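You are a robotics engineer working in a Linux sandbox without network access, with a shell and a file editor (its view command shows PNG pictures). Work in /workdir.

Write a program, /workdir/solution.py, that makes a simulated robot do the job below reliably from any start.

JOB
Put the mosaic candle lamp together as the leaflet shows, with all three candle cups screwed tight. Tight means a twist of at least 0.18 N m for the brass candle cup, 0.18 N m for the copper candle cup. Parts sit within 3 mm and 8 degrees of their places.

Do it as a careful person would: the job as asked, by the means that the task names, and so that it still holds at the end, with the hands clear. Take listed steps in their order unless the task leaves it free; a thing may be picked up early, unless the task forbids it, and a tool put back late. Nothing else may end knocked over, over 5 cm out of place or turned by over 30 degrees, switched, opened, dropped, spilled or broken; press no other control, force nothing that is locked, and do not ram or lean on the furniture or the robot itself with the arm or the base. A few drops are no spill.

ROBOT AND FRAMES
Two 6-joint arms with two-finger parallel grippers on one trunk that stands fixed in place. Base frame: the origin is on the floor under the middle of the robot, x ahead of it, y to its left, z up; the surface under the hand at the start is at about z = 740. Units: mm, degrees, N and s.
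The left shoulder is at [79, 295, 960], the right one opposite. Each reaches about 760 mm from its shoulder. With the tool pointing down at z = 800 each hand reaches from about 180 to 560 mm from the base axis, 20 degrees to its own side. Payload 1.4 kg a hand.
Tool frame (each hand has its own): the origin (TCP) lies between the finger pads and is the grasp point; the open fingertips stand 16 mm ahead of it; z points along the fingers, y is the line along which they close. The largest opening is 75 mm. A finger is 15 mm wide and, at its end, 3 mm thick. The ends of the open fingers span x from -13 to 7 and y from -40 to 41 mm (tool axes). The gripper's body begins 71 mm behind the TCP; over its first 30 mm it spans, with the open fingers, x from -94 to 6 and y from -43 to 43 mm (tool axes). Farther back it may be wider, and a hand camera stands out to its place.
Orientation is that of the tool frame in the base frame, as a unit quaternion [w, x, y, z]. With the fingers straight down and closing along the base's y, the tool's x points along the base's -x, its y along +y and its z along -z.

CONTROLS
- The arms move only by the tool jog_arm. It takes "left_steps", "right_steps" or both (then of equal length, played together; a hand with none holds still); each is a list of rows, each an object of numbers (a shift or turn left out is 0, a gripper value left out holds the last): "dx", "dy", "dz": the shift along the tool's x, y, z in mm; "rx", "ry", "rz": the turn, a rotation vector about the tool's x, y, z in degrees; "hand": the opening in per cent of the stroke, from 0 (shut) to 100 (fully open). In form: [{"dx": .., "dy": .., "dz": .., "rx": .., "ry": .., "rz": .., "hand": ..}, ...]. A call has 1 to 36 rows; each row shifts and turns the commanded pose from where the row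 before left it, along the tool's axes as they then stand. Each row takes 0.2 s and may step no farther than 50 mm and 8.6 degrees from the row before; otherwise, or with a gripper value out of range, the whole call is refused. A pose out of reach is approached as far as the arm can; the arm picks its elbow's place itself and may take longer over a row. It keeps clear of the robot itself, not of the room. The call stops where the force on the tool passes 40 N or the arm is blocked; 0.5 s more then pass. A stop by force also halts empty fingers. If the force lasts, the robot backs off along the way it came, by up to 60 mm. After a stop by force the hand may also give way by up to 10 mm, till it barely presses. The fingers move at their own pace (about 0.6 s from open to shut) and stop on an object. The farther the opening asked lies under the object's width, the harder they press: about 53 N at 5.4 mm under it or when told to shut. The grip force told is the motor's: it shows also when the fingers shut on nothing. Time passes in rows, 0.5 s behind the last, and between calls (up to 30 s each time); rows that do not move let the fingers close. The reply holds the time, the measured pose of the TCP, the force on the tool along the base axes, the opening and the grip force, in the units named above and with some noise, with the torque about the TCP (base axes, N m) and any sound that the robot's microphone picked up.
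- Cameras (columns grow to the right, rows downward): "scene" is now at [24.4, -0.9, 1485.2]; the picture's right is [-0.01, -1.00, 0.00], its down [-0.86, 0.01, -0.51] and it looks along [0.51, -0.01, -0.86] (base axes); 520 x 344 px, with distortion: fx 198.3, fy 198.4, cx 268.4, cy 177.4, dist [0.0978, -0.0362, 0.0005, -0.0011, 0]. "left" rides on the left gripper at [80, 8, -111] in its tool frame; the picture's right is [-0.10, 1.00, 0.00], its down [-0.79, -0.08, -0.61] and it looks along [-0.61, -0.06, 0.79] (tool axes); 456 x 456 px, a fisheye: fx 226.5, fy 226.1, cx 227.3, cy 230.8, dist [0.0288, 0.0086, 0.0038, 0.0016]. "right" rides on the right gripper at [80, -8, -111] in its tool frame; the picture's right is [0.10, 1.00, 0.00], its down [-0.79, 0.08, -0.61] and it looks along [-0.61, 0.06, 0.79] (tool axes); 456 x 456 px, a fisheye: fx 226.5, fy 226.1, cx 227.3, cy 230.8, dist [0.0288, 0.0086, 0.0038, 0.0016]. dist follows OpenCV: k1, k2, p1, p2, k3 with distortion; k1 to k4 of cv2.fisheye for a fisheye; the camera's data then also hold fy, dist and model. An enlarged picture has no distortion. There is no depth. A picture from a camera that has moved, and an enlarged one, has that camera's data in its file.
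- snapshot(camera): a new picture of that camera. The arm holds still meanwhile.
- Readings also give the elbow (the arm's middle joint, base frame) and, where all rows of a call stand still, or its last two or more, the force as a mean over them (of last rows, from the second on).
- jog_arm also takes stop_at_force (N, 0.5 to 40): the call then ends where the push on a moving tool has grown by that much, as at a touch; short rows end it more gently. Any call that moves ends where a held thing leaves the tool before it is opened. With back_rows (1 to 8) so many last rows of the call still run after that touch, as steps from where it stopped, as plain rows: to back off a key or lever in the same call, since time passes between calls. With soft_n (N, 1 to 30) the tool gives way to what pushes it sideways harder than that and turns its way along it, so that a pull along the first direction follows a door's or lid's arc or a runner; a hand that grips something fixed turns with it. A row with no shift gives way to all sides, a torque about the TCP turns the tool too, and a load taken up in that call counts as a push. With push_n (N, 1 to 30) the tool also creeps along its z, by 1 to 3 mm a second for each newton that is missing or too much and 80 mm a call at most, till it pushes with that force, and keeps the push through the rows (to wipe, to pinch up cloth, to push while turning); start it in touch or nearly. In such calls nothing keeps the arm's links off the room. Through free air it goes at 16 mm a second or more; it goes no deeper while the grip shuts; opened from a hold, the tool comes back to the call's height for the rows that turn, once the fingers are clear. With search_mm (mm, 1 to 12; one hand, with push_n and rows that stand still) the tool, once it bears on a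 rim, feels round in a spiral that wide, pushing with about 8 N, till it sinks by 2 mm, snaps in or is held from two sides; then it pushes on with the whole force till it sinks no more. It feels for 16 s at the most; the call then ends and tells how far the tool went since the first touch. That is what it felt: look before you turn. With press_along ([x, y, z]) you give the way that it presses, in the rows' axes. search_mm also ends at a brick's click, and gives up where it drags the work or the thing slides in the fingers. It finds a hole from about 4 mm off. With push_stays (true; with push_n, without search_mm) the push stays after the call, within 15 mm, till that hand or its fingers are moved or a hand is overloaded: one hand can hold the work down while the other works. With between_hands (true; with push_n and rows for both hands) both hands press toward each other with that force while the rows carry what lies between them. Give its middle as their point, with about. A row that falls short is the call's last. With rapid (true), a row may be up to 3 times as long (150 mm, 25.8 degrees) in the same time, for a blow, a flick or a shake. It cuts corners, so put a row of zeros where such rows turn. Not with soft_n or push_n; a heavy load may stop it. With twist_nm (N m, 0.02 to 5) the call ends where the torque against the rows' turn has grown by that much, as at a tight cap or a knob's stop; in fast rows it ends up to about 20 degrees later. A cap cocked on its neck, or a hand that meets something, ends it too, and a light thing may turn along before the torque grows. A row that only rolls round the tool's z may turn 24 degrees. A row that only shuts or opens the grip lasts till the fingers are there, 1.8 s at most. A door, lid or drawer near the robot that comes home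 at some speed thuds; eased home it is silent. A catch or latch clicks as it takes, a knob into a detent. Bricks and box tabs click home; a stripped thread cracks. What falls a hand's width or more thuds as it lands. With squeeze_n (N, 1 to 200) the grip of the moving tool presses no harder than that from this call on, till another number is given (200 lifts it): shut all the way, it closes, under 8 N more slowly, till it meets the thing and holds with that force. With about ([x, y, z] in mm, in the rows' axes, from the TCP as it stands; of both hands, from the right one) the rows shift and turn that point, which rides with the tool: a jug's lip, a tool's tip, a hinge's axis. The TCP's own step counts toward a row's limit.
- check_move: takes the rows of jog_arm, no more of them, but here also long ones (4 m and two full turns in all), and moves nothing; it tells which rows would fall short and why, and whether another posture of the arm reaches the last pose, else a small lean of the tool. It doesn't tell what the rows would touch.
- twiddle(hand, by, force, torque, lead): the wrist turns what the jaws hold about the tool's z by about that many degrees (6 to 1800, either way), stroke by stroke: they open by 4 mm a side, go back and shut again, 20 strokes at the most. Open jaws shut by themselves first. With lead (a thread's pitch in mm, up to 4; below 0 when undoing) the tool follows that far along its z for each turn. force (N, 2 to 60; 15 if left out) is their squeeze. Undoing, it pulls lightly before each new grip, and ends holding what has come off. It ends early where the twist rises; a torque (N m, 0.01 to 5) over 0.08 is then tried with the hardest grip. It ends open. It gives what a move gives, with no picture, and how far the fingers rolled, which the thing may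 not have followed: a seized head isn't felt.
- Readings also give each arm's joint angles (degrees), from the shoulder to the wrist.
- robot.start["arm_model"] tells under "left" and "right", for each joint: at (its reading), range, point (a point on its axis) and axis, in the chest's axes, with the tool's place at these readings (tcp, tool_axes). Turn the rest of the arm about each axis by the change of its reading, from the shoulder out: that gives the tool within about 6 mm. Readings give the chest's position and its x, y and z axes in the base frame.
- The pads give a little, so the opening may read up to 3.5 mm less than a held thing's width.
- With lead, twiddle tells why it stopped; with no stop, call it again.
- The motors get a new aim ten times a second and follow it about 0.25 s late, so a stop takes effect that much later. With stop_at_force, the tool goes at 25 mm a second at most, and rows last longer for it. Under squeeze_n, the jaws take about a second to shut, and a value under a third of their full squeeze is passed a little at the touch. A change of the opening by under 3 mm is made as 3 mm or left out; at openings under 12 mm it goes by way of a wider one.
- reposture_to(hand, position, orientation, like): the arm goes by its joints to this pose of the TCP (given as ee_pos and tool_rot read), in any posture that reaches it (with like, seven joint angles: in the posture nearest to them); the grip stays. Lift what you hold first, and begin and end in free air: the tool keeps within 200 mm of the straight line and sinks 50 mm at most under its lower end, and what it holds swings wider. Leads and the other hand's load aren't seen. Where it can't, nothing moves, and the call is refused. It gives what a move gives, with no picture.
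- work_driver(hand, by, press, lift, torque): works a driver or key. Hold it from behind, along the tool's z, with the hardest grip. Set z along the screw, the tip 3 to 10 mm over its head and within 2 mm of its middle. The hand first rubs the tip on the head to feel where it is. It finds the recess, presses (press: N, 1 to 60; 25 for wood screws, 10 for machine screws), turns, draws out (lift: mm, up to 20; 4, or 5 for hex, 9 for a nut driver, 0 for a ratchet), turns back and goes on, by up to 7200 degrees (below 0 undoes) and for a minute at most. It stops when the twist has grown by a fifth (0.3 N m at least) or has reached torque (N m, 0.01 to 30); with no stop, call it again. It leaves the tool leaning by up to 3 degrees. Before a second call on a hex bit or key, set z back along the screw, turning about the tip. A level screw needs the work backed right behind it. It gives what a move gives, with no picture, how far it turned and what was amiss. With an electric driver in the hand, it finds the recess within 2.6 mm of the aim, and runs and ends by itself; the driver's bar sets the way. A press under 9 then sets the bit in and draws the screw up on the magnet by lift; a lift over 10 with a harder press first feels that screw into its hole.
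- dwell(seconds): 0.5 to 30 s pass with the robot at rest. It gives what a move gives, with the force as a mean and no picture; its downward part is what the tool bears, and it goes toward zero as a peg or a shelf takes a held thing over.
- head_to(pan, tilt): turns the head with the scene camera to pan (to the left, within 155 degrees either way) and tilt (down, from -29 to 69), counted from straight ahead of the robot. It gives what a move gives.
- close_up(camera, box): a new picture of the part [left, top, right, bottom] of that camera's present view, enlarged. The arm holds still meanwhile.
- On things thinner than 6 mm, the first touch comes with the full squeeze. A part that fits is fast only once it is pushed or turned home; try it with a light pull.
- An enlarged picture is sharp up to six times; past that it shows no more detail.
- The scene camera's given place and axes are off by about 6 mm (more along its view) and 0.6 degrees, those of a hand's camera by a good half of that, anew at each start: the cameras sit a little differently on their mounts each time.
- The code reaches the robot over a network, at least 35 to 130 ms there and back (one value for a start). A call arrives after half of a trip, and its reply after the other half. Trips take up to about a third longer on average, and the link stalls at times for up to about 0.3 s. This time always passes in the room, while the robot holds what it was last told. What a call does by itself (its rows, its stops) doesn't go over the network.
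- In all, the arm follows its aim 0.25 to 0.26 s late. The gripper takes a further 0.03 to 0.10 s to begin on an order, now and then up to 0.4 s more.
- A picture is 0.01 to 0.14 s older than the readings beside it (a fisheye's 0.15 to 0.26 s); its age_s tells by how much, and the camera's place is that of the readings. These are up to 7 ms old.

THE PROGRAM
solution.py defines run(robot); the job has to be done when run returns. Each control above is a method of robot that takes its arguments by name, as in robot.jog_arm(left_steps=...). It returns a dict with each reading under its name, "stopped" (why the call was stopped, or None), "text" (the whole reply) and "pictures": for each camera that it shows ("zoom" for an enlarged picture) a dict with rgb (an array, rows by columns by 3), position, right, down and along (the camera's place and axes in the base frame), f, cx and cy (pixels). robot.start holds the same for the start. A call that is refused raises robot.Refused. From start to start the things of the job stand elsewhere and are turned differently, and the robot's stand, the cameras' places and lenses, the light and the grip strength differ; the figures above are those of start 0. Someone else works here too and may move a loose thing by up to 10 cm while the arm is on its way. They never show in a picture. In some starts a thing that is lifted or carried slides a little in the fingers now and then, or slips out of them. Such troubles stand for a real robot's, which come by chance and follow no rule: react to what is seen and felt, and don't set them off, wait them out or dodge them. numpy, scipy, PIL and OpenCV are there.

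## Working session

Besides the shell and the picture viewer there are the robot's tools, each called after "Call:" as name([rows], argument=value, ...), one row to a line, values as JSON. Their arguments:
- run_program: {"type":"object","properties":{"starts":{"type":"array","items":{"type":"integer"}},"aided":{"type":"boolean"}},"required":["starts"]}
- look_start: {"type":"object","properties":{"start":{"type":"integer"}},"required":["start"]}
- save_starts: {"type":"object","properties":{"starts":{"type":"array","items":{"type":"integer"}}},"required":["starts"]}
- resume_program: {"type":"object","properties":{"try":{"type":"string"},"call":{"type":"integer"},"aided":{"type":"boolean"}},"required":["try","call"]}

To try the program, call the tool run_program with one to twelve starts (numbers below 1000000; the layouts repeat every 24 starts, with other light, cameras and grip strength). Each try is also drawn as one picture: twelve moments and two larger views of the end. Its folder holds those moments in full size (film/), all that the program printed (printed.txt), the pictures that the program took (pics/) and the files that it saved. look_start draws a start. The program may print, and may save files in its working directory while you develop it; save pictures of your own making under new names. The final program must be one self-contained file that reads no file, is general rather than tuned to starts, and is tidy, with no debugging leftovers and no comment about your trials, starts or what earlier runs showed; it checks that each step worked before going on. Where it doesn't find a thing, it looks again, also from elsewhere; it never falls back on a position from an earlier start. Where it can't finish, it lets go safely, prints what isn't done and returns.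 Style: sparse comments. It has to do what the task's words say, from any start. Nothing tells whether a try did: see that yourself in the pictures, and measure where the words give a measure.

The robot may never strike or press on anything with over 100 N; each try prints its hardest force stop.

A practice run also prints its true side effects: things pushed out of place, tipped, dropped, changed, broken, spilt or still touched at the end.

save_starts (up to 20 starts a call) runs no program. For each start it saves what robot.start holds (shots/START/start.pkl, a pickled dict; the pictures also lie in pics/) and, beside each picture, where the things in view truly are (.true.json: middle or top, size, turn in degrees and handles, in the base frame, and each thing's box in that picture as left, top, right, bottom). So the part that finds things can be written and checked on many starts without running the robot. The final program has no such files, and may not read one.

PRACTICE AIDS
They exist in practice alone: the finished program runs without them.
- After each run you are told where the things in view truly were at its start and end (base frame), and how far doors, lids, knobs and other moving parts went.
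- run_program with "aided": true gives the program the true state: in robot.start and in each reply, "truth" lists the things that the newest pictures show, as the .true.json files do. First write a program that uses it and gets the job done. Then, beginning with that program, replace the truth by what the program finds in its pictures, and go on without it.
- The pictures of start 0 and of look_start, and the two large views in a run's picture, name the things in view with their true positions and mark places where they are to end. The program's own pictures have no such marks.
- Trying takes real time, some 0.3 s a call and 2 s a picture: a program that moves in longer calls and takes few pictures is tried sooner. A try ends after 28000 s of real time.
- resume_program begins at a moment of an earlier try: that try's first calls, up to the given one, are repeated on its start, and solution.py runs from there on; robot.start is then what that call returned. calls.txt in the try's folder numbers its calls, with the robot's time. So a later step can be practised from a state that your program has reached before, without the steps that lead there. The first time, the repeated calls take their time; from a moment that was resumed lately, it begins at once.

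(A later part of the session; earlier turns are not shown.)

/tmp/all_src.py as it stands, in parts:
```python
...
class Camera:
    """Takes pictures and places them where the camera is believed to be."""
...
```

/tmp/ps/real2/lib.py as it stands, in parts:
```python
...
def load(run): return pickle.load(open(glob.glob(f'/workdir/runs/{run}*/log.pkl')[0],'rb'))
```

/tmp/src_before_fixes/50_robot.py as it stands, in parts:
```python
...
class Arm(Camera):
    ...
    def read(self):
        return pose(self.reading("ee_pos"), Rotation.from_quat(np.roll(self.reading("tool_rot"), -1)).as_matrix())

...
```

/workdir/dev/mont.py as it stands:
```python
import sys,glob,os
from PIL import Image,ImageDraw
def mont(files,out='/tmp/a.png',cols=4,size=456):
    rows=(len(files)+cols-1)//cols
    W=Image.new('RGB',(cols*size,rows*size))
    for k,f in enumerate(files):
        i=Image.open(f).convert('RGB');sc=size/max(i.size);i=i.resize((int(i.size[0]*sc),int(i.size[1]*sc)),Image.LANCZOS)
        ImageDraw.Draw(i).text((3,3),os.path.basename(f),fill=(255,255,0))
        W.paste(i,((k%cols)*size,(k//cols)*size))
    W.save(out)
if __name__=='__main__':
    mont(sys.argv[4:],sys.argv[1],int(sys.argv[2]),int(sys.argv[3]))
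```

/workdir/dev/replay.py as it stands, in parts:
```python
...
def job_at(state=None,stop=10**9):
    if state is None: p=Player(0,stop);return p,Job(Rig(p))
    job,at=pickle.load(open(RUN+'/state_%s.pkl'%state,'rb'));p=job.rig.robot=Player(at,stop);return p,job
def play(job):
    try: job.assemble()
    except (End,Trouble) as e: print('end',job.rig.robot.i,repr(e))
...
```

View /tmp/m.png

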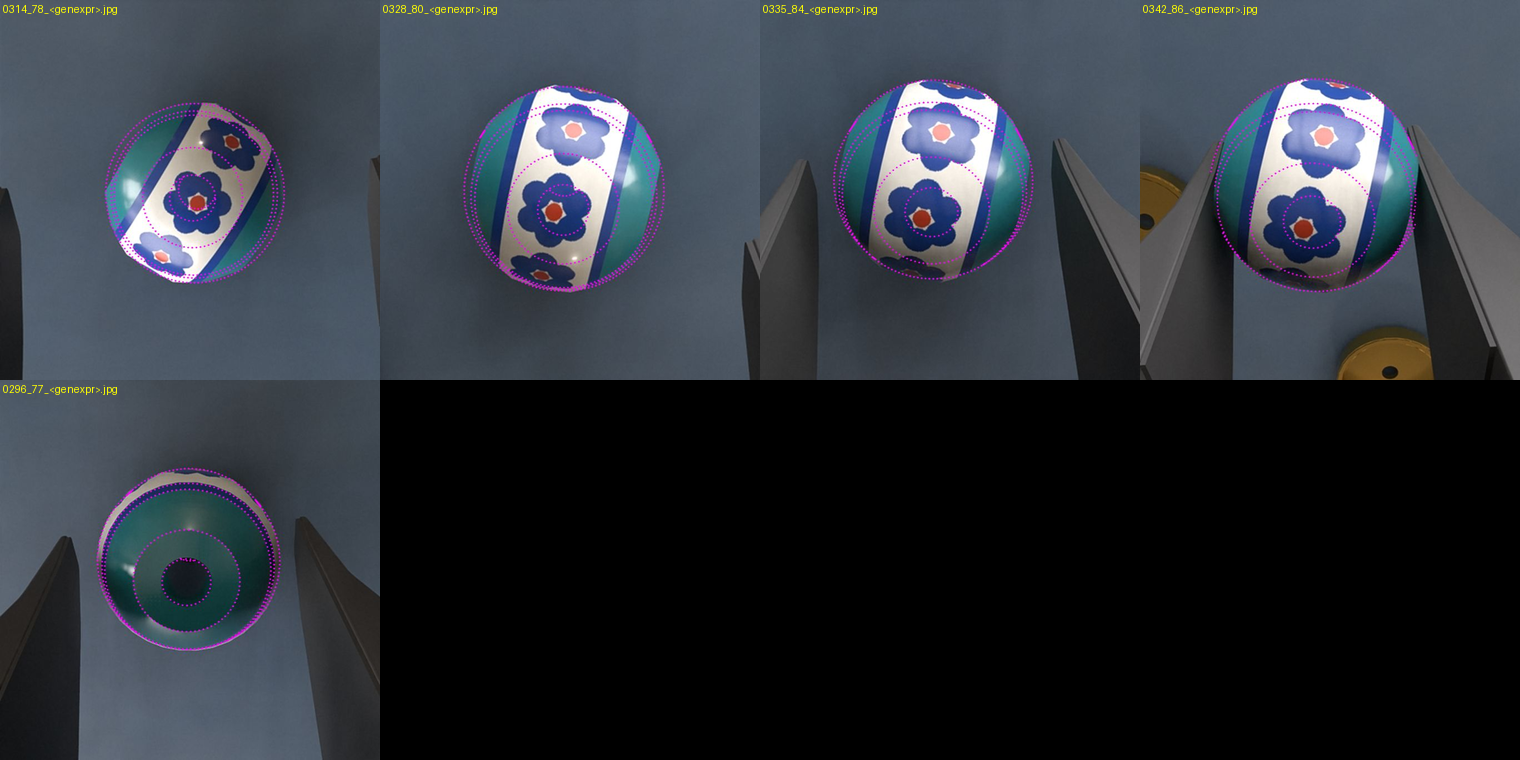

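```bash
cd /workdir; cat dev/why.py; cat dev/survey_of.py; ls runs/038_start1025/pics | tail -12; cat dev/plansim.py
```

```text
"""why.py RUN STATE : tells why the next step finds no move"""
import sys;sys.path.insert(0,'/workdir/dev')
from lib import *
def tl(T): return '%d/%d'%(deg(heading(-T[:3,0])),-deg(np.arcsin(T[2,0])))
def why(job):
    kind,colour,side,z,top=STEPS[job.done]
    print([(t.kind,*t.middle[:2].round().astype(int).tolist(),round(lean(t.T))) for t in job.things],'bar',deg(heading(job.bar.T[:3,0])).round())
    target=job.anchor(side).T@job.seat_for(side,z)
    for t in [t for t in job.loose() if (t.kind,t.colour)==(kind,colour)]:
        ways=job.ways(t);last=np.array([g.fitting for g in ways])
        for name,R in (('pick',job.rows([t])),('pick, no loose',job.rows(job.loose())),('pick, nothing',job.rows(job.things))):
            c,tools=job.holds(kind,t.T,ways,R)
            print(t,t.middle.round(),name,[(int(a),int(g),float(c[a,g].round(1)),tl(tools[a,g])) for a,g in np.argwhere(c<NEVER)][:8])
    c,tools=job.holds(kind,target,ways,job.rows([t],job.lamp()),last<NEVER,top-z+22)
    print('target',target[:3,3].round(),[(int(a),int(g),float(c[a,g].round(1)),tl(tools[a,g])) for a,g in np.argwhere(c<NEVER)])
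if __name__=='__main__':
    job,_=pickle.load(open(glob.glob('/workdir/runs/%s*/state_%s.pkl'%(sys.argv[1],sys.argv[2]))[0],'rb'));why(job)
"""survey_of.py RUN [STATE] [own]: draws every chart of the next survey (current source) to /tmp/s_K.png."""
import sys,re,glob,os,pickle,json
if 'own' not in sys.argv:
    sys.path.insert(0,'/workdir/dev')
    from lib import *
    RUN=glob.glob('/workdir/runs/%s*'%sys.argv[1])[0]
    src=open('/workdir/dev/replay.py').read()
    exec(src[src.index('class End'):])
else: exec(open('/workdir/dev/replay.py').read())
st=sys.argv[2] if len(sys.argv)>2 and sys.argv[2] not in('-','own') else None
p,job=job_at(st,10**6)
g=Bench.gather;K=[0];os.system('rm -f /tmp/s_*.png')
def gather(s,chart,region,*a):
    before=list(s.things);known=chart.draw(s.others())
    g(s,chart,region,*a)
    im=chart.rgb.copy()
    for m,c in((region,(0,255,0)),(chart.solid,(255,255,0)),(known,(255,0,255)),(chart.draw([b for t in s.things if t not in before for b in t.bodies]),(0,255,255))):
        cv2.drawContours(im,cv2.findContours(m.astype(np.uint8),cv2.RETR_LIST,cv2.CHAIN_APPROX_NONE)[0],-1,c,1)
    r,c=np.nonzero(chart.valid);im=im[r.min():r.max(),c.min():c.max()]
    save([im],'/tmp/s_%d.png'%K[0]);print(K[0],p.i,chart.eye.round(),[(str(t),t.middle[:2].round()) for t in s.things if t not in before],[str(t) for t in s.missing]);K[0]+=1
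Bench.gather=gather
sv=Bench.survey
def survey(s): sv(s);raise End
Bench.survey=survey
play(job)
559_zoom.json
559_zoom.png
560_zoom.json
560_zoom.png
561_zoom.json
561_zoom.png
562_zoom.json
562_zoom.png
563_zoom.json
563_zoom.png
564_zoom.json
564_zoom.png
"""Runs the job's logic without a robot, with noise, moved things and slips."""
import sys;sys.path.insert(0,'/workdir/dev')
from lib import *
import lib,time,traceback

def tl(T): return '%d/%d'%(deg(heading(-T[:3,0])),-deg(np.arcsin(T[2,0])))
def drop(thing,xy,rng,pitch=None):
    if pitch is None: seat=thing.seat
    else: seat=resting(thing.kind,pitch)
    thing.put(pose([*xy,TABLE])@spin(2,rng.uniform(-3.14,3.14) if pitch is not None else heading(thing.T[:3,0 if not thing.lying else 2])+rng.normal()*.15),seat)
class Sim(Job):
    def free_place(s,thing,centre,reach,pitch=None,margin=12):
        old=(s.rig.belief.x[thing.slot].copy(),thing.seat)
        for _ in range(60):
            a=s.rng.uniform(0,6.28);xy=centre+s.rng.uniform(*reach)*np.array([np.cos(a),np.sin(a)])
            drop(thing,xy,s.rng,pitch)
            far=min(norm(xy-shoulder(k)[:2]) for k in(1,-1))
            if clearance(carried(SKIN[thing.kind],thing.T[None]),s.rows([thing]))[0]>margin and 235<xy[0] and far<max(s.farthest,min(norm(centre-shoulder(k)[:2]) for k in(1,-1))) and abs(xy[1])<560: return True
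        s.rig.belief.x[thing.slot],thing.seat=old
    def travel(s,arm,T,opening=None):
        q,room=arm.solve(T)
        if room<-3: raise Trouble('cannot reach')
        s.route(arm,q,max(arm.gap,opening or 0));arm.read=arm.aim=frames(arm.side,q)[6]
        if opening: s.gap(arm,opening)
    def gap(s,arm,g): s.rig.reply[arm.name+'_finger_gap']=g
    def at(s,arm,T): arm.read=arm.aim=arm.reading_at(T)
    def survey(s): s.stale=False;[s.park(a) for a in s.rig.arms]
    def square_rod(s,*a): pass
    def back_off(s,arm): pass
    def in_hand(s,arm): return True
    def take(s,t,m):
        t.grips_tried[m.arm.name,m.grip.key]+=1;s.use(m.arm);s.travel(m.arm,up(lifts_for(t.kind)[-1])@t.T@m.hold,m.grip.opening);s.moves+=1
        if s.moves>70: raise SystemError('too many moves')
        if s.moves==s.disturb_at and t is not s.foot and t.carrier is None:
            s.free_place(t,t.T[:2,3].copy(),(50,100));s.stale=True;raise Trouble('moved %s>%s'%(t,t.middle[:2].round()))
        s.log.append(f"{t.kind}@%d,%d{'!' if m.final else '~' if m.place.ndim>2 else ''}:{m.arm.name[0]} {tl(t.T@m.hold)}>{tl(m.place if m.place.ndim==2 else m.place[-1])}"%tuple(t.middle[:2])+('' if m.final else '@%d,%d'%tuple(m.goal[:2,3]))+' w%d %.0f'%(m.grip.width,m.cost))
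        s.worst=max(s.worst,m.cost)
    def pick(s,t,m):
        s.take(t,m);a=m.arm
        if s.rng.random()<s.slip:
            P=PITCHES[t.kind];s.free_place(t,t.middle[:2],(0,40),P[0] if s.rng.random()<.4 else P[s.rng.integers(len(P))],2);s.stale=True
            raise Trouble('slipped %s>%s %d'%(t,t.middle[:2].round(),lean(t.T)))
        t.carrier,t.seat,a.load,a.picked_at,a.fumbles=a,inv(t.T@m.hold)@t.T,t,t.T@m.hold,0;s.gap(a,m.grip.width-3)
    def set_down(s,t,m):
        a=m.arm;s.travel(a,up(100)@s.placing(t,m,m.goal));seat=resting(t.kind,min(PITCHES[t.kind],key=lambda p:abs(p-lean(m.goal))))
        t.put(pose(t.middle+s.rng.normal(size=3)*(8 if t.lying else 2))@spin(2,heading(t.T[:3,0 if m.goal[2,2]>.9 else 2])),seat);a.load=None
    def unload(s,arm):
        t=arm.load;arm.fumbles+=1;m=arm.fumbles<3 and s.carry(t)
        if m: return s.set_down(t,m)
        T=arm.picked_at@t.seat;s.log.append('PUTBACK');t.put(pose([*T[:2,3],TABLE]),inv(pose([*T[:2,3],TABLE]))@T);arm.load=None
    def slide(s,t,m):
        s.take(t,m);s.at(m.arm,up(lifts_for(t.kind)[-1])@m.place[-1]);t.put(pose(s.rng.normal(size=3)*10)@m.goal@spin(2,s.rng.normal()*(.2 if t is s.foot else .08)),doubt=1);return 8
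    def present(s,t,m,side,z,top): s.travel(m.arm,up(top-z+22)@s.placing(t,m,s.anchor(side).T@s.seat_for(side,z)))
    def line_up(s,t,m,side,z,top): return righted(m.place,t,s.anchor(side).T@s.seat_for(side,z))
    def thread_on(s,*a): return True
    set_on_stud=thread_on
    def let_go(s,arm): arm.load=None
    def confirm(s,t,side,z,arm=None): s.enrol(t,side,z,t.T)
    def screw(s,cup,side,z):
        arm,first,last=s.widest_stroke(cup);s.use(arm);s.travel(arm,pose(cup.T[:3,3]+63*EZ)@aimed(rad(first),0),42);s.log.append('screw %d'%(first-last));s.slack_cup,s.done=None,s.done+1
        s.stroke=min(s.stroke,first-last)
def state(layout):
    f=sorted(f for f in glob.glob('/workdir/runs/*_start*/state_00u0.pkl') if int(f.split('_start')[1].split('/')[0])%24==layout)[-1]
    job,_=pickle.load(open(f,'rb'))
    if 'leaflets' not in job.__dict__: job.leaflets=[T@pose([s.low[0],s.low[1]+210,0]) for s,T in job.walls]
    if 'rim' not in job.__dict__:
        i,j=np.nonzero(job.top);job.rim=ConvexHull(np.c_[950-i,760-j][::7]).equations
        if layout==23:
            job.leaflets=[pose([862,-181,740])@spin(2,rad(-48.5))]
            for t in job.missing: t.put(pose([189,-209,740]));job.things.append(t)
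            job.missing=[]
    return job
def invent(job,rng,turned):
    """A new layout: each part near where a part of its kind stands in some known layout."""
    if not os.path.exists('/tmp/pool.pkl'):
        pool=collections.defaultdict(list)
        for k in range(23):
            j=state(k);pool['leaflet'].append(j.leaflets[0])
            for t in j.things: pool[t.kind].append((t.middle[:2],heading(t.T[:3,0])))
        pickle.dump(pool,open('/tmp/pool.pkl','wb'))
    pool=pickle.load(open('/tmp/pool.pkl','rb'))
    M=spin(2,rad(turned))@pose([rng.uniform(50,90)*bool(turned),rng.uniform(-40,40)*bool(turned),0])
    job.leaflets=[M@pool['leaflet'][rng.integers(23)]];X=apply(M,[[x,y,0] for x in(100,900) for y in(-620,660)])[:,:2]
    G=np.array([a+(b-a)*t for a in X for b in X for t in np.linspace(0,1,200)]);job.rim=ConvexHull(G[G[:,0]>188]).equations
    things,job.things=job.things,[]
    for t in sorted(things,key=lambda t:-EXTENT[t.kind][1][0]):
        for _ in range(3000):
            xy,yaw=pool[t.kind][rng.integers(len(pool[t.kind]))];xy=apply(M,[*(xy+rng.normal(size=2)*(35+_/20)),0])[:2]
            t.put(pose([*xy,TABLE])@spin(2,rad(turned)+yaw+rng.normal()*.2 if t.kind=='bar' else rng.uniform(0,6.28)),resting(t.kind,PITCHES[t.kind][0]),1)
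            if clearance(carried(SKIN[t.kind],t.T[None]),job.rows())[0]>17 and xy[0]>(172 if turned else 228) and min(norm(xy-shoulder(k)[:2]) for k in(1,-1))<738 and job.inland(t.kind,t.T)>(-30 if turned else 0): break
        job.things.append(t)
def sim(layout,seed,verbose=False):
    job=state(layout%23 if layout>23 else layout)
    if layout>23: invent(job,np.random.default_rng(layout),0 if layout<1000 else 45 if layout%2 else -45)
    job.__class__=Sim;job.rng=rng=np.random.default_rng(seed*100+layout)
    for a in job.rig.arms:
        if 'read' not in a.__dict__: a.read=a.reported
    job.rig.reply=dict(job.rig.reply);job.log=[];job.moves=0;job.worst=0;job.stroke=999;job.disturb_at=rng.integers(1,26);job.slip=.1*(seed%2)
    job.farthest=max(min(norm(t.middle[:2]-shoulder(k)[:2]) for k in(1,-1)) for t in job.things)
    job.rig.belief.x[job.foot.slot[2]]=rng.uniform(0,1.57)
    for t in job.loose(): job.rig.belief.x[t.slot[:2]]+=rng.normal(size=2)*2
    ti=Trouble.__init__;Trouble.__init__=lambda s,*a:(ti(s,*a),job.log.append('T:'+a[0]))[0];t0=time.time();res='ok'
    if job.missing: res='missing'
    else:
      try: job.assemble()
      except Trouble as e: res='FAIL %s'%e
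      except Exception as e: res='CRASH '+traceback.format_exc()[-400:]
    Trouble.__init__=ti
    T=collections.Counter(l for l in job.log if l[:2] in('T:','PU'))
    print(layout,seed,res,'done',job.done,'moves',job.moves,'worst %.0f'%job.worst,'stroke %d'%job.stroke,'%.0fs'%(time.time()-t0),' | '.join(job.log) if verbose else dict(T),flush=True)
    return job
if __name__=='__main__':
    for seed in eval(sys.argv[2]):
        for layout in eval(sys.argv[1]): sim(layout,seed,len(sys.argv)>3)
```

```bash
cd /workdir; python3 dev/why.py 038_start1025 03; python3 dev/mont.py /tmp/m.png 3 520 runs/038_start1025/pics/56[0-4]_zoom.png runs/038_start1025/pics/559_zoom.png; cat dev/exp.py | head -80; cat build.sh
```

```text
[('shade', 519, -417, 0), ('candle', 449, -236, 0), ('candle', 611, -175, 0), ('pan', 246, 187, 0), ('pan', 548, 359, 0), ('cup', 445, -329, 88), ('candle', 514, -529, 0), ('pan', 397, 191, 0), ('shade', 727, -60, 0), ('ball', 330, 27, 0), ('shade', 571, -276, 0), ('foot', 330, 27, 0), ('bar', 329, 29, 0), ('cup', 332, -197, 88), ('cup', 361, -134, 88), ('bell', 330, 27, 0), ('column', 407, 78, 90)] bar 112.0
brass column [407.  78. 754.] pick []
brass column [407.  78. 754.] pick, no loose []
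brass column [407.  78. 754.] pick, nothing [(0, 26, 1.8, '-61/50'), (0, 28, 1.8, '-61/35'), (0, 30, 1.8, '-61/20'), (0, 32, 2.3, '-61/0'), (0, 45, 1.6, '-61/46'), (0, 47, 1.6, '-61/52'), (0, 49, 1.6, '-61/55'), (1, 15, 2.5, '-61/-23')]
target [330.  27. 854.] [(0, 0, 5.8, '72/0'), (0, 3, 5.6, '-57/5'), (0, 6, 3.3, '-57/15'), (0, 12, 3.0, '-67/30'), (1, 0, 4.5, '-57/0'), (1, 3, 4.9, '102/5'), (1, 6, 3.4, '92/15'), (1, 12, 3.0, '102/30')]
from lib import *
import json,time
class Tap:
    def __init__(s,robot): s.robot=robot;s.times=[];s.t0=time.time();s.start=robot.start;s.Refused=robot.Refused;s.log=[('start',{},robot.start)];s.truth=robot.start.get('truth')
    def __getattr__(s,n):
        def f(**k):
            t0=time.time();r=getattr(s.robot,n)(**k);s.times.append((n,time.time()-t0));s.log.append((n,k,{**r,'pictures':{c:{a:b for a,b in v.items() if a!='rgb'} for c,v in r.get('pictures',{}).items()}}));s.truth=r.get('truth') or s.truth
            if r.get('stopped'): say('   STOP',len(s.log)-1,n,r['stopped'])
            return r
        return f
    def save(s): say('TIMES total %.0f cpu %.0f'%(time.time()-s.t0,time.process_time()),{n:(sum(m==n for m,t in s.times),round(sum(t for m,t in s.times if m==n))) for n in dict(s.times)});pickle.dump(s.log,open('log.pkl','wb'))
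def say(*a):
    with open('notes.txt','a') as f: print(*a,file=f)
def things_from_truth(rig,truth):
    out=[]
    for t in truth:
        k=kind_of(t['name']);seat=HERE;x=[*t['centre'][:2],rad(t['yaw'])]
        if k=='cup': seat=up(13.5)@spin(1,rad(88))@up(-17)
        th=Thing(rig.belief,k,t['name'].split()[0],x,seat,(.6,.6,.02));out.append(th)
    return out
def tw(v): return np.r_[v[:3],deg(v[3:])].round(2)
def show(name,views,bodies,M=HERE,others=()):
    save([draw(v,moved(M,bodies),others,sc=1.5) for v in views],name+'.png')
def freeze(rig,th,name='state'):
    tap=rig.robot;rig.robot=None;pickle.dump((rig,th),open(name+'.pkl','wb'));rig.robot=tap;say('FROZEN',name,'at call',len(tap.log)-1)
def thaw(tap,path):
    rig,th=pickle.load(open(path,'rb'));rig.robot=tap;return rig,th
class X:
    def __init__(s,rig,th): s.rig,s.th,s.b,s.tap=rig,th,rig.belief,rig.robot
    def near(s,kind,p=(0,0)): return min([t for t in s.th if t.kind==kind],key=lambda t:norm(t.T[:2,3]-p))
    def look(s,arm,t,name,search=0,bodies=None,pts=None,pivot=None,learn=True):
        v=arm.close_up(t.corners(search+4) if pts is None else pts);B=bodies or t.bodies
        oth=[x for o in s.th if o is not t and (bodies is None or o.carrier is not t) for x in o.bodies]
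        f=sight(s.b,[v],t,B,t.middle if pivot is None else pivot,oth,search);show(name,[v],B,f.M,oth)
        say('look',name,'%.2f'%f.match,tw(f.lesson[2]),'sd',tw(np.sqrt(np.diag(f.cov))))
        if f.match>.4 and learn: s.b.learn(*f.lesson)
        return f
    def held(s,arm,t,name,sd=(2,2,2,.03,.03,.03)):
        v=arm.close_up(t.corners(5));f=Fit([v],t.bodies,t.middle,sd,4);show(name,[v],t.bodies,f.M);say('held',name,'%.2f'%f.match,tw(twist(f.M,t.middle)))
        if f.match>.4: t.seat=inv(arm.tool)@f.M@t.T
    def go(s,arm,T):
        q,room=arm.solve(T);assert room>1,(room,deg(q));arm.sweep([q])
    def truth(s,k): return [(t['centre'],t['yaw'],t['tilt']) for t in s.tap.truth if k in t['name']]
    def state(s,arm,T,tag=''): say(tag,'miss',tw(twist(arm.tool@inv(T),T[:3,3])),'F',arm.reading('wrist_force'),arm.reading('ft_torque'),'gap',arm.gap)
#!/bin/bash
# build.sh final | dev | resume STATE.pkl
cd /workdir
if [ "$1" = final ]; then cat src/*.py > solution.py; python3 -m py_compile solution.py; wc solution.py; exit; fi
d=/workdir/snap/$(date +%m%d_%H%M%S); mkdir -p $d; cat src/*.py > $d/all_src.py; cp dev/lib.py dev/exp.py dev/trace_.py $d/
if [ "$1" = dev ]; then B="tap,_=begin(robot);job=Job(Rig(tap))"; else B="tap,job=begin(robot,'$(realpath $2)')"; fi
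cat > solution.py <<EOF
import sys
sys.path.insert(0,'$d')
from trace_ import *
def run(robot):
    $B
    ${3:-pass}
    finish(tap,job)
EOF
python3 -c "import solution" && echo built $d
```

View /tmp/m.png

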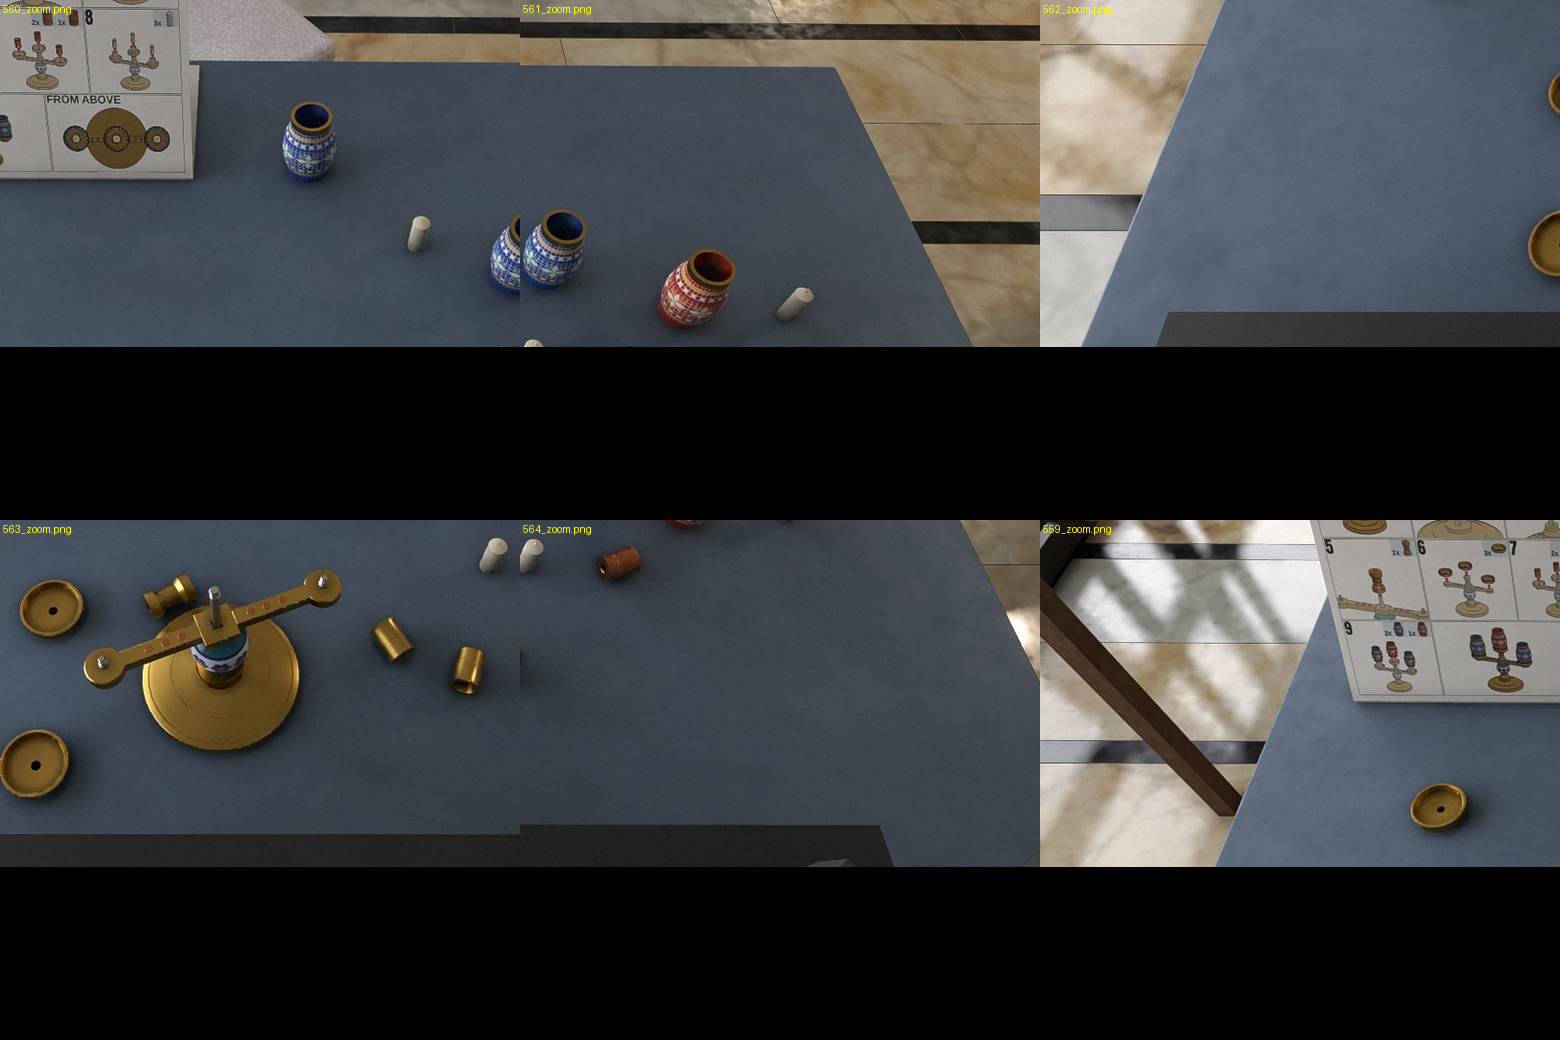

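```bash
cd /workdir; cat > /tmp/slips.py <<'EOF'
import glob,re,pickle,numpy as np
for f in sorted(glob.glob('/workdir/runs/*_start*/notes.txt')):
    L=open(f).read().split('\n');log=None
    for i,l in enumerate(L):
        if 'left the tool' in l and 'STOP' in l:
            pre=[x for x in L[:i] if x.startswith('TAKE')]
            post=[x for x in L[i:] if x.startswith('TAKE')]
            if not pre: continue
            name=' '.join(pre[-1].split()[2:4])
            post=[x for x in post if name in x]
            n=int(l.split()[1]);hand='left' if 'left hand' in l else 'right'
            try:
                log=log or pickle.load(open(f.replace('notes.txt','log.pkl'),'rb'));r=log[n][2];p=r[hand+'_ee_pos'];nr=len(log[n][1][hand+'_steps'])
            except Exception as e: p=None;nr=0
            g=lambda x:re.search(r'\[.*?\]',x).group(0)
            print(f.split('/')[3],name,g(pre[-1]),pre[-1].split(']')[1].split('[')[0],'at',p,re.search(r'row \d+',l).group(0),'of',nr,'->',g(post[0]) if post else None)
EOF
python3 /tmp/slips.py
```

```text
027_start5 brass pan [444. 453. 746.]  left -69/0 > 55/0  at [437.2, 453.2, 839.7] row 7 of 10 -> [446. 456. 746.]
027_start5 brass cup [383. 143. 757.]  left -80/0 > 55/0  at [377.0, 142.7, 830.4] row 6 of 10 -> [385. 141. 757.]
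027_start5 copper cup [ 570. -248.  754.]  right 45/52 > 114/52  at [567.7, -250.8, 842.9] row 7 of 10 -> [ 606. -207.  754.]
028_start12 brass cup [ 492. -151.  754.]  right 1/22 > -70/22  at [492.8, -151.5, 836.4] row 7 of 10 -> [ 539. -145.  754.]
028_start6 brass column [446. 368. 762.]  left 79/15 > -72/15  at [443.7, 364.4, 855.6] row 10 of 10 -> [453. 411. 754.]
029_start19 brass bell [550. 353. 753.]  left 110/-21 > 48/-21  at [550.2, 358.9, 856.0] row 8 of 10 -> [537. 372. 753.]
035_start20 brass bell [382. 361. 753.]  left -89/-21 > 57/-21  at [387.5, 355.2, 825.1] row 6 of 10 -> [393. 350. 753.]
035_start23 brass bar [675.   8. 752.]  left -42/53 > -60/53  at [674.2, 8.9, 823.0] row 6 of 10 -> [668.  12. 752.]
037_start1009 brass bar [421. 299. 752.]  left 60/0 > -96/0  at [418.8, 296.4, 822.5] row 6 of 10 -> [428. 300. 752.]
037_start1009 brass bar [428. 300. 752.]  left 61/0 > -96/0  at [426.7, 297.1, 832.0] row 7 of 10 -> [434. 302. 752.]
037_start1009 brass bar [434. 302. 752.]  left 60/0 > -96/0  at [433.0, 298.3, 819.9] row 6 of 10 -> [442. 303. 752.]
037_start1010 brass cup [ 738. -127.  754.]  right 41/56 > -90/-31  at [723.7, -132.2, 842.9] row 7 of 10 -> [ 695. -146.  754.]
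037_start1011 brass cup [445. 319. 754.]  left 56/44 > 90/-43  at [442.6, 310.1, 811.7] row 5 of 10 -> [453. 297. 754.]
037_start1014 brass bar [250. 272. 752.]  left -66/0 > -62/0  at [261.4, 273.6, 818.3] row 5 of 10 -> [259. 270. 752.]
037_start1016 painted ball [542.  58. 762.]  left -10/30 > 90/30  at [546.2, 52.2, 825.4] row 6 of 10 -> [545.  59. 762.]
037_start1016 brass bar [ 362. -122.  752.]  right 60/0 > 92/0  at [362.5, -121.0, 836.5] row 7 of 10 -> [ 367. -119.  752.]
037_start1016 brass cup [ 461. -124.  754.]  right -25/44 > 90/-43  at [348.0, -297.6, 864.9] row 15 of 27 -> [ 355. -294.  754.]
037_start1018 brass bell [387.  27. 753.]  left 50/0 > 90/0  at [388.9, 11.6, 852.4] row 8 of 10 -> [391.  25. 753.]
037_start1018 blue shade [ 574. -119.  780.]  right 39/30 > 48/30  at [582.1, -113.1, 883.3] row 8 of 10 -> [ 597. -103.  780.]
037_start1031 painted ball [ 281. -461.  762.]  right -140/-19 > 162/-19  at [285.9, -449.9, 824.8] row 6 of 10 -> [ 278. -462.  762.]
038_start1021 brass cup [ 341. -238.  757.]  right 10/0 > -41/0  at [343.6, -243.1, 854.6] row 8 of 10 -> [ 363. -271.  754.]
038_start1023 brass bar [532. 184. 752.]  left 87/0 > -60/0  at [530.7, 182.3, 816.6] row 6 of 10 -> [532. 184. 752.]
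038_start1024 brass cup [ 422. -101.  757.]  right 120/0 > 136/0  at [417.0, -93.9, 824.5] row 6 of 10 -> [ 420. -100.  757.]
038_start1025 brass column [462. 102. 762.]  left -60/15 > -57/15  at [368.9, 32.3, 955.3] row 6 of 11 -> None
038_start1028 brass bar [470. 248. 752.]  left -73/53 > -120/53  at [476.9, 31.1, 859.3] row 9 of 17 -> [488.  87. 752.]
038_start1028 blue shade [ 421. -339.  780.]  right 30/15 > 49/15  at [425.4, -340.4, 840.9] row 6 of 10 -> [ 426. -339.  780.]
038_start1029 painted ball [412. 439. 762.]  left 119/-19 > 69/-19  at [415.1, 426.9, 857.4] row 10 of 10 -> [368. 433. 762.]
038_start1030 brass cup [ 460. -203.  754.]  right -37/44 > -90/-43  at [449.4, -190.7, 819.9] row 5 of 10 -> [ 444. -205.  754.]
```

```bash
cd /workdir; cat src/30_vision.py | sed -n 95,194p; cat dev/lib.py | head -60
```

```text
def solids(kind, T):
    return [(shape, T @ offset) for shape, offset in SHAPES[kind]]


def outline(view, bodies, others=(), border=4):
    """Edge points and tangents of the bodies that the view should show."""
    out = [np.zeros((0, 6))]
    for shape, T in bodies:
        eye = apply(inv(T), view.eye)
        middle = (shape.low + shape.high) / 2
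        span = norm(shape.high - shape.low) / 2 * view.f / max(norm(eye - middle), 30)
        if (np.abs(view.project(apply(T, middle)) - view.size / 2) < view.size / 2 + 2 * span - min(border, 0)).all():
            E = shape.edges(eye, max(.7, 4.5 * norm(eye - middle) / view.f))
            out.append(np.c_[apply(T, E[:, :3]), E[:, 3:] @ T[:3, :3].T])
    E = np.vstack(out)
    E = E[view.shows(E[:, :3], border)]
    for shape, T in [*bodies, *others]:
        back = inv(T)
        E = E[~hides(shape, apply(back, E[:, :3]), apply(back, view.eye))]
    return E


def imaged(view, E):
    U = view.project(E[:, :3])
    return U, unit((view.project(E[:, :3] + .1 * E[:, 3:]) - U)[:, ::-1] * [1, -1])


class Fit:
    """Rigid motion M that lays the bodies on the pictures' edges. The prior is the covariance of
    that motion about the pivot; search is how far off, in mm, the bodies may appear."""

    def __init__(self, views, bodies, pivot, prior, search=0, fixed=(), moving=(), start=HERE):
        self.M, self.pivot, self.match, self.count = start, np.asarray(pivot, float), 0.0, 0
        self.views, self.bodies, self.fixed, self.moving = views, bodies, fixed, moving
        self.prior = np.linalg.inv(prior if np.ndim(prior) == 2 else np.diag(np.square(prior, dtype=float)))
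        self.info = np.zeros((6, 6))
        if search:
            self.jump(views[0], search)
        for stage in ((9, 6), (5, 4), (3, 3)):
            edges = [self.edges(view) for view in views]
            self.count = sum(map(len, edges))
            if self.count < 12:
                return
            for reach in stage:
                self.step(edges, reach)

    def edges(self, view, border=4):
        moved = [[(shape, self.M @ T) for shape, T in group] for group in (self.bodies, self.moving)]
        E, back = outline(view, moved[0], [*moved[1], *self.fixed], border), inv(self.M)
        return np.c_[apply(back, E[:, :3]), E[:, 3:] @ back[:3, :3].T]

    def moved(self, E):
        return np.c_[apply(self.M, E[:, :3]), E[:, 3:] @ self.M[:3, :3].T]

    def jump(self, view, search):
        E = self.moved(self.edges(view, -20))
        if len(E) >= 12:
            scale = np.mean((E[:, :3] - view.eye) @ view.T[:3, 2]) / view.f
            self.M = pose(view.T[:3, :2] @ view.slide(*imaged(view, E), search / scale) * scale) @ self.M

    def step(self, edges, reach):
        centre, rows = apply(self.M, self.pivot), []
        for view, E in zip(self.views, edges):
            if len(E):
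                E = self.moved(E)
                U, across = imaged(view, E)
                J = np.stack([((view.project(E[:, :3] + .01 * a) - U) * across).sum(1) * 100 for a in np.eye(3)], 1)
                rows.append(np.c_[J, np.cross(E[:, :3] - centre, J), np.c_[view.probe(U, across, reach)]])
        rows = np.vstack(rows)
        J, offset, clear = rows[:, :6], rows[:, 6], rows[:, 7]
        x, done = np.zeros(6), twist(self.M, self.pivot)
        for width in (1, .6, .4, .4, .4):
            w = clear / (1 + ((offset - J @ x) / (reach * width)) ** 2) ** 2 * (1.5 / reach) ** 2
            self.info = J.T @ (J * w[:, None])
            x = np.linalg.solve(self.info + self.prior, J.T @ (w * offset) - self.prior @ done)
        self.M = nudge(x, centre) @ self.M
        self.match = float((clear * (np.abs(offset - J @ x) < 1.3)).mean())


def rod_scores(view, base, turns):
    """How well each turn of the rod accounts for the upright edges of its square and its round part."""
    toward, across = heading(view.eye - base), np.arange(-9, 9, .1)
    frame, edges = pose(base) @ spin(2, toward), []
    for z in (84, 120):
        X = np.stack(np.broadcast_arrays(0, across[:, None], np.linspace(z, z + 24, 40)), -1)
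        strip = sample(view.layer(1.2), view.project(apply(frame, X))).mean(1)
        slope = norm(np.gradient(strip, axis=0), axis=1) / (strip[:, 2].mean() + 10)
        edges.append(slope / (slope + .02))
    corners = wrap(turns - toward + np.pi / 4, np.pi / 2)[:, None] + rad([-90, 0, 90])
    places = np.sin(corners) / (1 / np.hypot(4, 4) - np.cos(corners) / norm((view.eye - base)[:2]))
    weights = np.ones_like(places)
    weights[:, 1] = (np.diff(places).min(1) / .7).clip(0, 1)
    return np.max([(weights * np.interp(places + shift, across, edges[0])).sum(1) + np.interp([shift - 3.9, shift + 3.9], across, edges[1]).sum()
                   for shift in np.arange(-1.5, 1.55, .1)], 0)


def gripper_screens(tool, gap):
    fingers = [(FINGER + [0, gap / 2, 0]) * [1, s, 1] for s in (1, -1)]
    return [hull_planes(apply(tool, corners), 1.2) for corners in (*fingers, HOUSING)]
import glob,pickle,os,sys
_file=os.path.join(os.path.dirname(os.path.abspath(__file__)),'all_src.py')
if os.path.exists(_file): _src=open(_file).read()
else:
    _src=''.join(open(f).read() for f in sorted(glob.glob('/workdir/src/*.py')));_file='/tmp/all_src.py';open(_file,'w').write(_src)
exec(compile(_src,_file,'exec'))
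np.set_printoptions(precision=2,suppress=True,linewidth=170)
def kind_of(n): return [k for k in ('pan','ball','bell','column','cup','candle','shade','foot','bar') if k in n and 'leaflet' not in n].__add__([None])[0]
def tool_of(r,h):
    w,x,y,z=r[h+'_tool_rot'];return pose(r[h+'_ee_pos'],Rotation.from_quat([x,y,z,w]).as_matrix())
def true_pose(t):
    k=kind_of(t['name']);T=pose([*t['centre'][:2],740.])@spin(2,rad(t['yaw']))
    return T
def draw(v,bodies,others=(),sc=2,im=None,col=(255,0,255)):
    if im is None: im=cv2.resize(v.rgb,None,fx=sc,fy=sc,interpolation=cv2.INTER_CUBIC)
    E=outline(v,bodies,others)
    for u in v.project(E[:,:3]): cv2.circle(im,tuple(np.round(((u+.5)*sc-.5)*16).astype(int)),16,col,-1,cv2.LINE_AA,4)
    return im
def moved(M,B): return [(s,M@T) for s,T in B]
def crop(im,u,n=640):
    x=int(np.clip(u[0]-n/2,0,max(0,im.shape[1]-n)));y=int(np.clip(u[1]-n/2,0,max(0,im.shape[0]-n)));return im[y:y+n,x:x+n]
def save(ims,f='/tmp/a.png',cols=3):
    h=max(i.shape[0] for i in ims);w=max(i.shape[1] for i in ims);W=np.zeros((h*((len(ims)+cols-1)//cols),w*min(cols,len(ims)),3),np.uint8)
    for k,i in enumerate(ims): W[k//cols*h:k//cols*h+i.shape[0],k%cols*w:k%cols*w+i.shape[1]]=i
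    cv2.imwrite(f,W[...,::-1])
def load(run): return pickle.load(open(glob.glob(f'/workdir/runs/{run}*/log.pkl')[0],'rb'))
```

```bash
cd /workdir; cp -r src /tmp/src_ctx3; cat dev/replay.py; cat dev/ed.py; sed -n 1,95p src/30_vision.py
```

```text
"""Replays a run offline with the run's own snapshot of the source."""
import sys,re,glob,os,pickle
RUN=glob.glob('/workdir/runs/%s*'%sys.argv[1])[0]
SNAP=re.search(r"insert\(0,'(.*)'\)",open(RUN+'/solution.py').read())[1]
sys.path.insert(0,SNAP)
from lib import *
import lib
class End(BaseException): pass
class Player:
    class Refused(Exception): pass
    def __init__(s,at=0,stop=10**9):
        s.log=pickle.load(open(RUN+'/log.pkl','rb'));s.i=at;s.stop=stop;s.start=s.log[0][2]
        files=sorted((f for f in glob.glob(RUN+'/pics/*.png') if not os.path.basename(f).startswith('000')),key=lambda f:int(os.path.basename(f).split('_')[0]))
        idx=[i for i,x in enumerate(s.log) if i and x[2].get('pictures')];assert len(idx)==len(files),(len(idx),len(files));s.file=dict(zip(idx,files))
    def reply(s,i):
        r=dict(s.log[i][2]);r['pictures']={c:{**v,'rgb':cv2.imread(s.file[i])[...,::-1].copy()} for c,v in r.get('pictures',{}).items()};return r
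    def __getattr__(s,n):
        def f(**k):
            s.i+=1
            if s.i>=min(len(s.log),s.stop): raise End
            assert s.log[s.i][0]==n,(s.i,n,s.log[s.i][0])
            return s.reply(s.i)
        return f
def job_at(state=None,stop=10**9):
    if state is None: p=Player(0,stop);return p,Job(Rig(p))
    job,at=pickle.load(open(RUN+'/state_%s.pkl'%state,'rb'));p=job.rig.robot=Player(at,stop);return p,job
def play(job):
    try: job.assemble()
    except (End,Trouble) as e: print('end',job.rig.robot.i,repr(e))
def tw(v): return np.r_[v[:3],deg(v[3:])].round(2)
def sub(f,a,b):
    import glob
    f=glob.glob('/workdir/src/%s*'%f)[0];s=open(f).read();assert s.count(a)==1,(f,a,s.count(a));open(f,'w').write(s.replace(a,b))
def between_(f,a,b,new):
    import glob
    f=glob.glob('/workdir/src/%s*'%f)[0];s=open(f).read();i=s.index(a);j=s.index(b,i);open(f,'w').write(s[:i]+new+s[j:])


# ---------------------------------------------------------------- fitting shapes to pictures

COLOUR_AXES = np.array([[1, 0, -1], [-.65, 1.3, -.65], [.2, .2, .2]], np.float32).T
FINGER = np.array([(x, y, z) for x, z, thick in ((7, 16, 3), (-6, 16, 3), (7, -8, 7), (7, -70, 27), (-94, -70, 27), (-94, -58, 9))
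                   for y in (0, thick)], float)
HOUSING = np.array([(x, y, z) for x, z in ((-94, -200), (-94, -58), (-30, -58), (7, -66), (7, -200)) for y in (-60, 60)], float)


def sample(image, U):
    U = U.astype(np.float32)
    return cv2.remap(image, U[..., 0], U[..., 1], cv2.INTER_LINEAR, borderMode=cv2.BORDER_REPLICATE)


def hull_planes(corners, margin):
    planes = ConvexHull(corners).equations
    return planes[:, :3], planes[:, 3] - margin


class View:
    """A picture with its camera; screens are convex bodies (the own gripper) that hide what lies behind."""

    def __init__(self, picture, frame=HERE, screens=()):
        self.picture, self.rgb, self.screens = picture, picture["rgb"], screens
        u, _, v = np.linalg.svd(np.c_[picture["right"], picture["down"], picture["along"]])
        self.T = frame @ pose(picture["position"], u @ v)
        self.f, self.middle = picture["f"], np.array([picture["cx"], picture["cy"]])
        self.size = np.array(self.rgb.shape[1::-1])
        self.layers = {}

    @property
    def eye(self):
        return self.T[:3, 3]

    def layer(self, blur):
        if blur not in self.layers:
            self.layers[blur] = cv2.GaussianBlur(self.rgb.astype(np.float32), (0, 0), blur) @ COLOUR_AXES
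        return self.layers[blur]

    def project(self, X):
        v = (X - self.eye) @ self.T[:3, :3]
        model, k = self.picture.get("model"), self.picture.get("dist")
        if model == "fisheye":
            a = np.arctan2(norm(v[..., :2], axis=-1), v[..., 2])[..., None]
            flat = unit(v[..., :2]) * a * np.polyval([*k[::-1], 1], a * a)
        else:
            flat = v[..., :2] / np.maximum(v[..., 2:], 1)
            if model == "radial":
                flat = flat * np.polyval([k[1], k[0], 1], np.minimum((flat ** 2).sum(-1, keepdims=True), 2.6))
        return flat * [self.f, self.picture.get("fy", self.f)] + self.middle

    def shows(self, X, border=4):
        U = self.project(X)
        seen = ((U > border) & (U < self.size - border)).all(-1)
        if self.picture.get("model") == "fisheye":
            seen &= norm(U - self.middle, axis=-1) < 215
        for normals, offsets in self.screens:
            here, there = X @ normals.T + offsets, normals @ self.eye + offsets
            t = here / (here - there + 1e-12)
            enter = np.where(there < here, t, 0).max(1).clip(0)
            leave = np.where(there > here, t, 1).min(1).clip(max=1)
            seen &= enter >= leave
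        return seen

    def probe(self, U, across, reach):
        """Distance to the likeliest edge along each normal, and how clear that edge is."""
        pace = max(1, round(reach / 8))
        k = np.arange(-np.ceil(reach / pace) - 2, np.ceil(reach / pace) + 3) * pace
        line = U[:, None] + across[:, None] * k[:, None]
        along = across[:, None, ::-1] * [1, -1] * pace
        colour = sum(sample(self.layer(.8 * pace), line + along * w) for w in (-1.5, 0, 1.5)) / 3
        light = colour[..., 2].mean(1, keepdims=True) / .6 + 25
        slope, k = norm(colour[:, 2:] - colour[:, :-2], axis=2) / light, k[1:-1]
        peak = (slope[:, 1:-1] >= slope[:, 2:]) & (slope[:, 1:-1] > slope[:, :-2])
        score = np.minimum(slope[:, 1:-1], .3) * peak * np.exp(-1.4 * (k[1:-1] / reach) ** 2)
        i, j = np.arange(len(U)), score.argmax(1) + 1
        a, b, c = slope[i, j - 1], slope[i, j], slope[i, j + 1]
        offset = k[j] + pace * np.clip(.5 * (a - c) / np.minimum(a - 2 * b + c, -1e-9), -.5, .5)
        return offset, np.clip((b - .02) / .07, 0, 1) * (score.max(1) > 0)

    def slide(self, U, across, reach):
        """Shift of the whole outline, in pixels, that lays it best on the picture's edges."""
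        pace = max(1, round(reach / 24))
        F = self.layer(.9 * pace)
        F = F / (cv2.blur(F[..., 2], (6 * pace + 1,) * 2)[..., None] / .6 + 25) * pace / 4
        pick = np.linspace(0, len(U) - 1, min(len(U), 200)).astype(int)
        k = np.arange(-(reach // pace), reach // pace + 1) * pace
        shifts = np.stack(np.meshgrid(k, k), -1).reshape(-1, 2)
        gx, gy = (sample(cv2.Sobel(F, -1, *d), U[pick, None] + shifts) for d in ((1, 0), (0, 1)))
        mx, my = across[pick, 0, None, None], across[pick, 1, None, None]
        score = np.clip(norm(gx * mx + gy * my, axis=2) - norm(gx * my - gy * mx, axis=2), 0, .15).mean(0)
        return shifts[(score * (1 - .15 * (norm(shifts, axis=1) / max(reach, 1)) ** 2)).argmax()]
```

```bash
cd /workdir; cat > /tmp/t_ball.py <<'EOF'
import sys,time;sys.argv=[0,'038_start1029']
exec(open('/workdir/dev/replay.py').read())
p,job=job_at('01',960)
out=[]
cu=Camera.close_up
def close_up(s,pts):
    v=cu(s,pts);fr=sys._getframe(1)
    if fr.f_code.co_name=='look' and fr.f_locals['thing'].kind=='ball' and fr.f_locals['attempt']==0:
        t=fr.f_locals['thing'];out.append((p.i,dict(v.picture),v.T.copy(),v.screens,t.T.copy()))
    return v
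Camera.close_up=close_up
play(job)
pickle.dump(out,open('/tmp/ballviews.pkl','wb'));print([o[0] for o in out])
EOF
python3 /tmp/t_ball.py; grep -E "CHECKPOINT" runs/038_start1029/notes.txt | head -12
```

```text
end 952 End()
[909, 912, 915]
CHECKPOINT 00u2 call 11
CHECKPOINT 00u1 call 35
CHECKPOINT 00u0 call 54
CHECKPOINT 00u0 call 86
CHECKPOINT 00u0 call 106
CHECKPOINT 00 call 232
CHECKPOINT 01 call 289
CHECKPOINT 01 call 312
CHECKPOINT 01 call 326
CHECKPOINT 01 call 370
CHECKPOINT 01 call 380
CHECKPOINT 01 call 394
```

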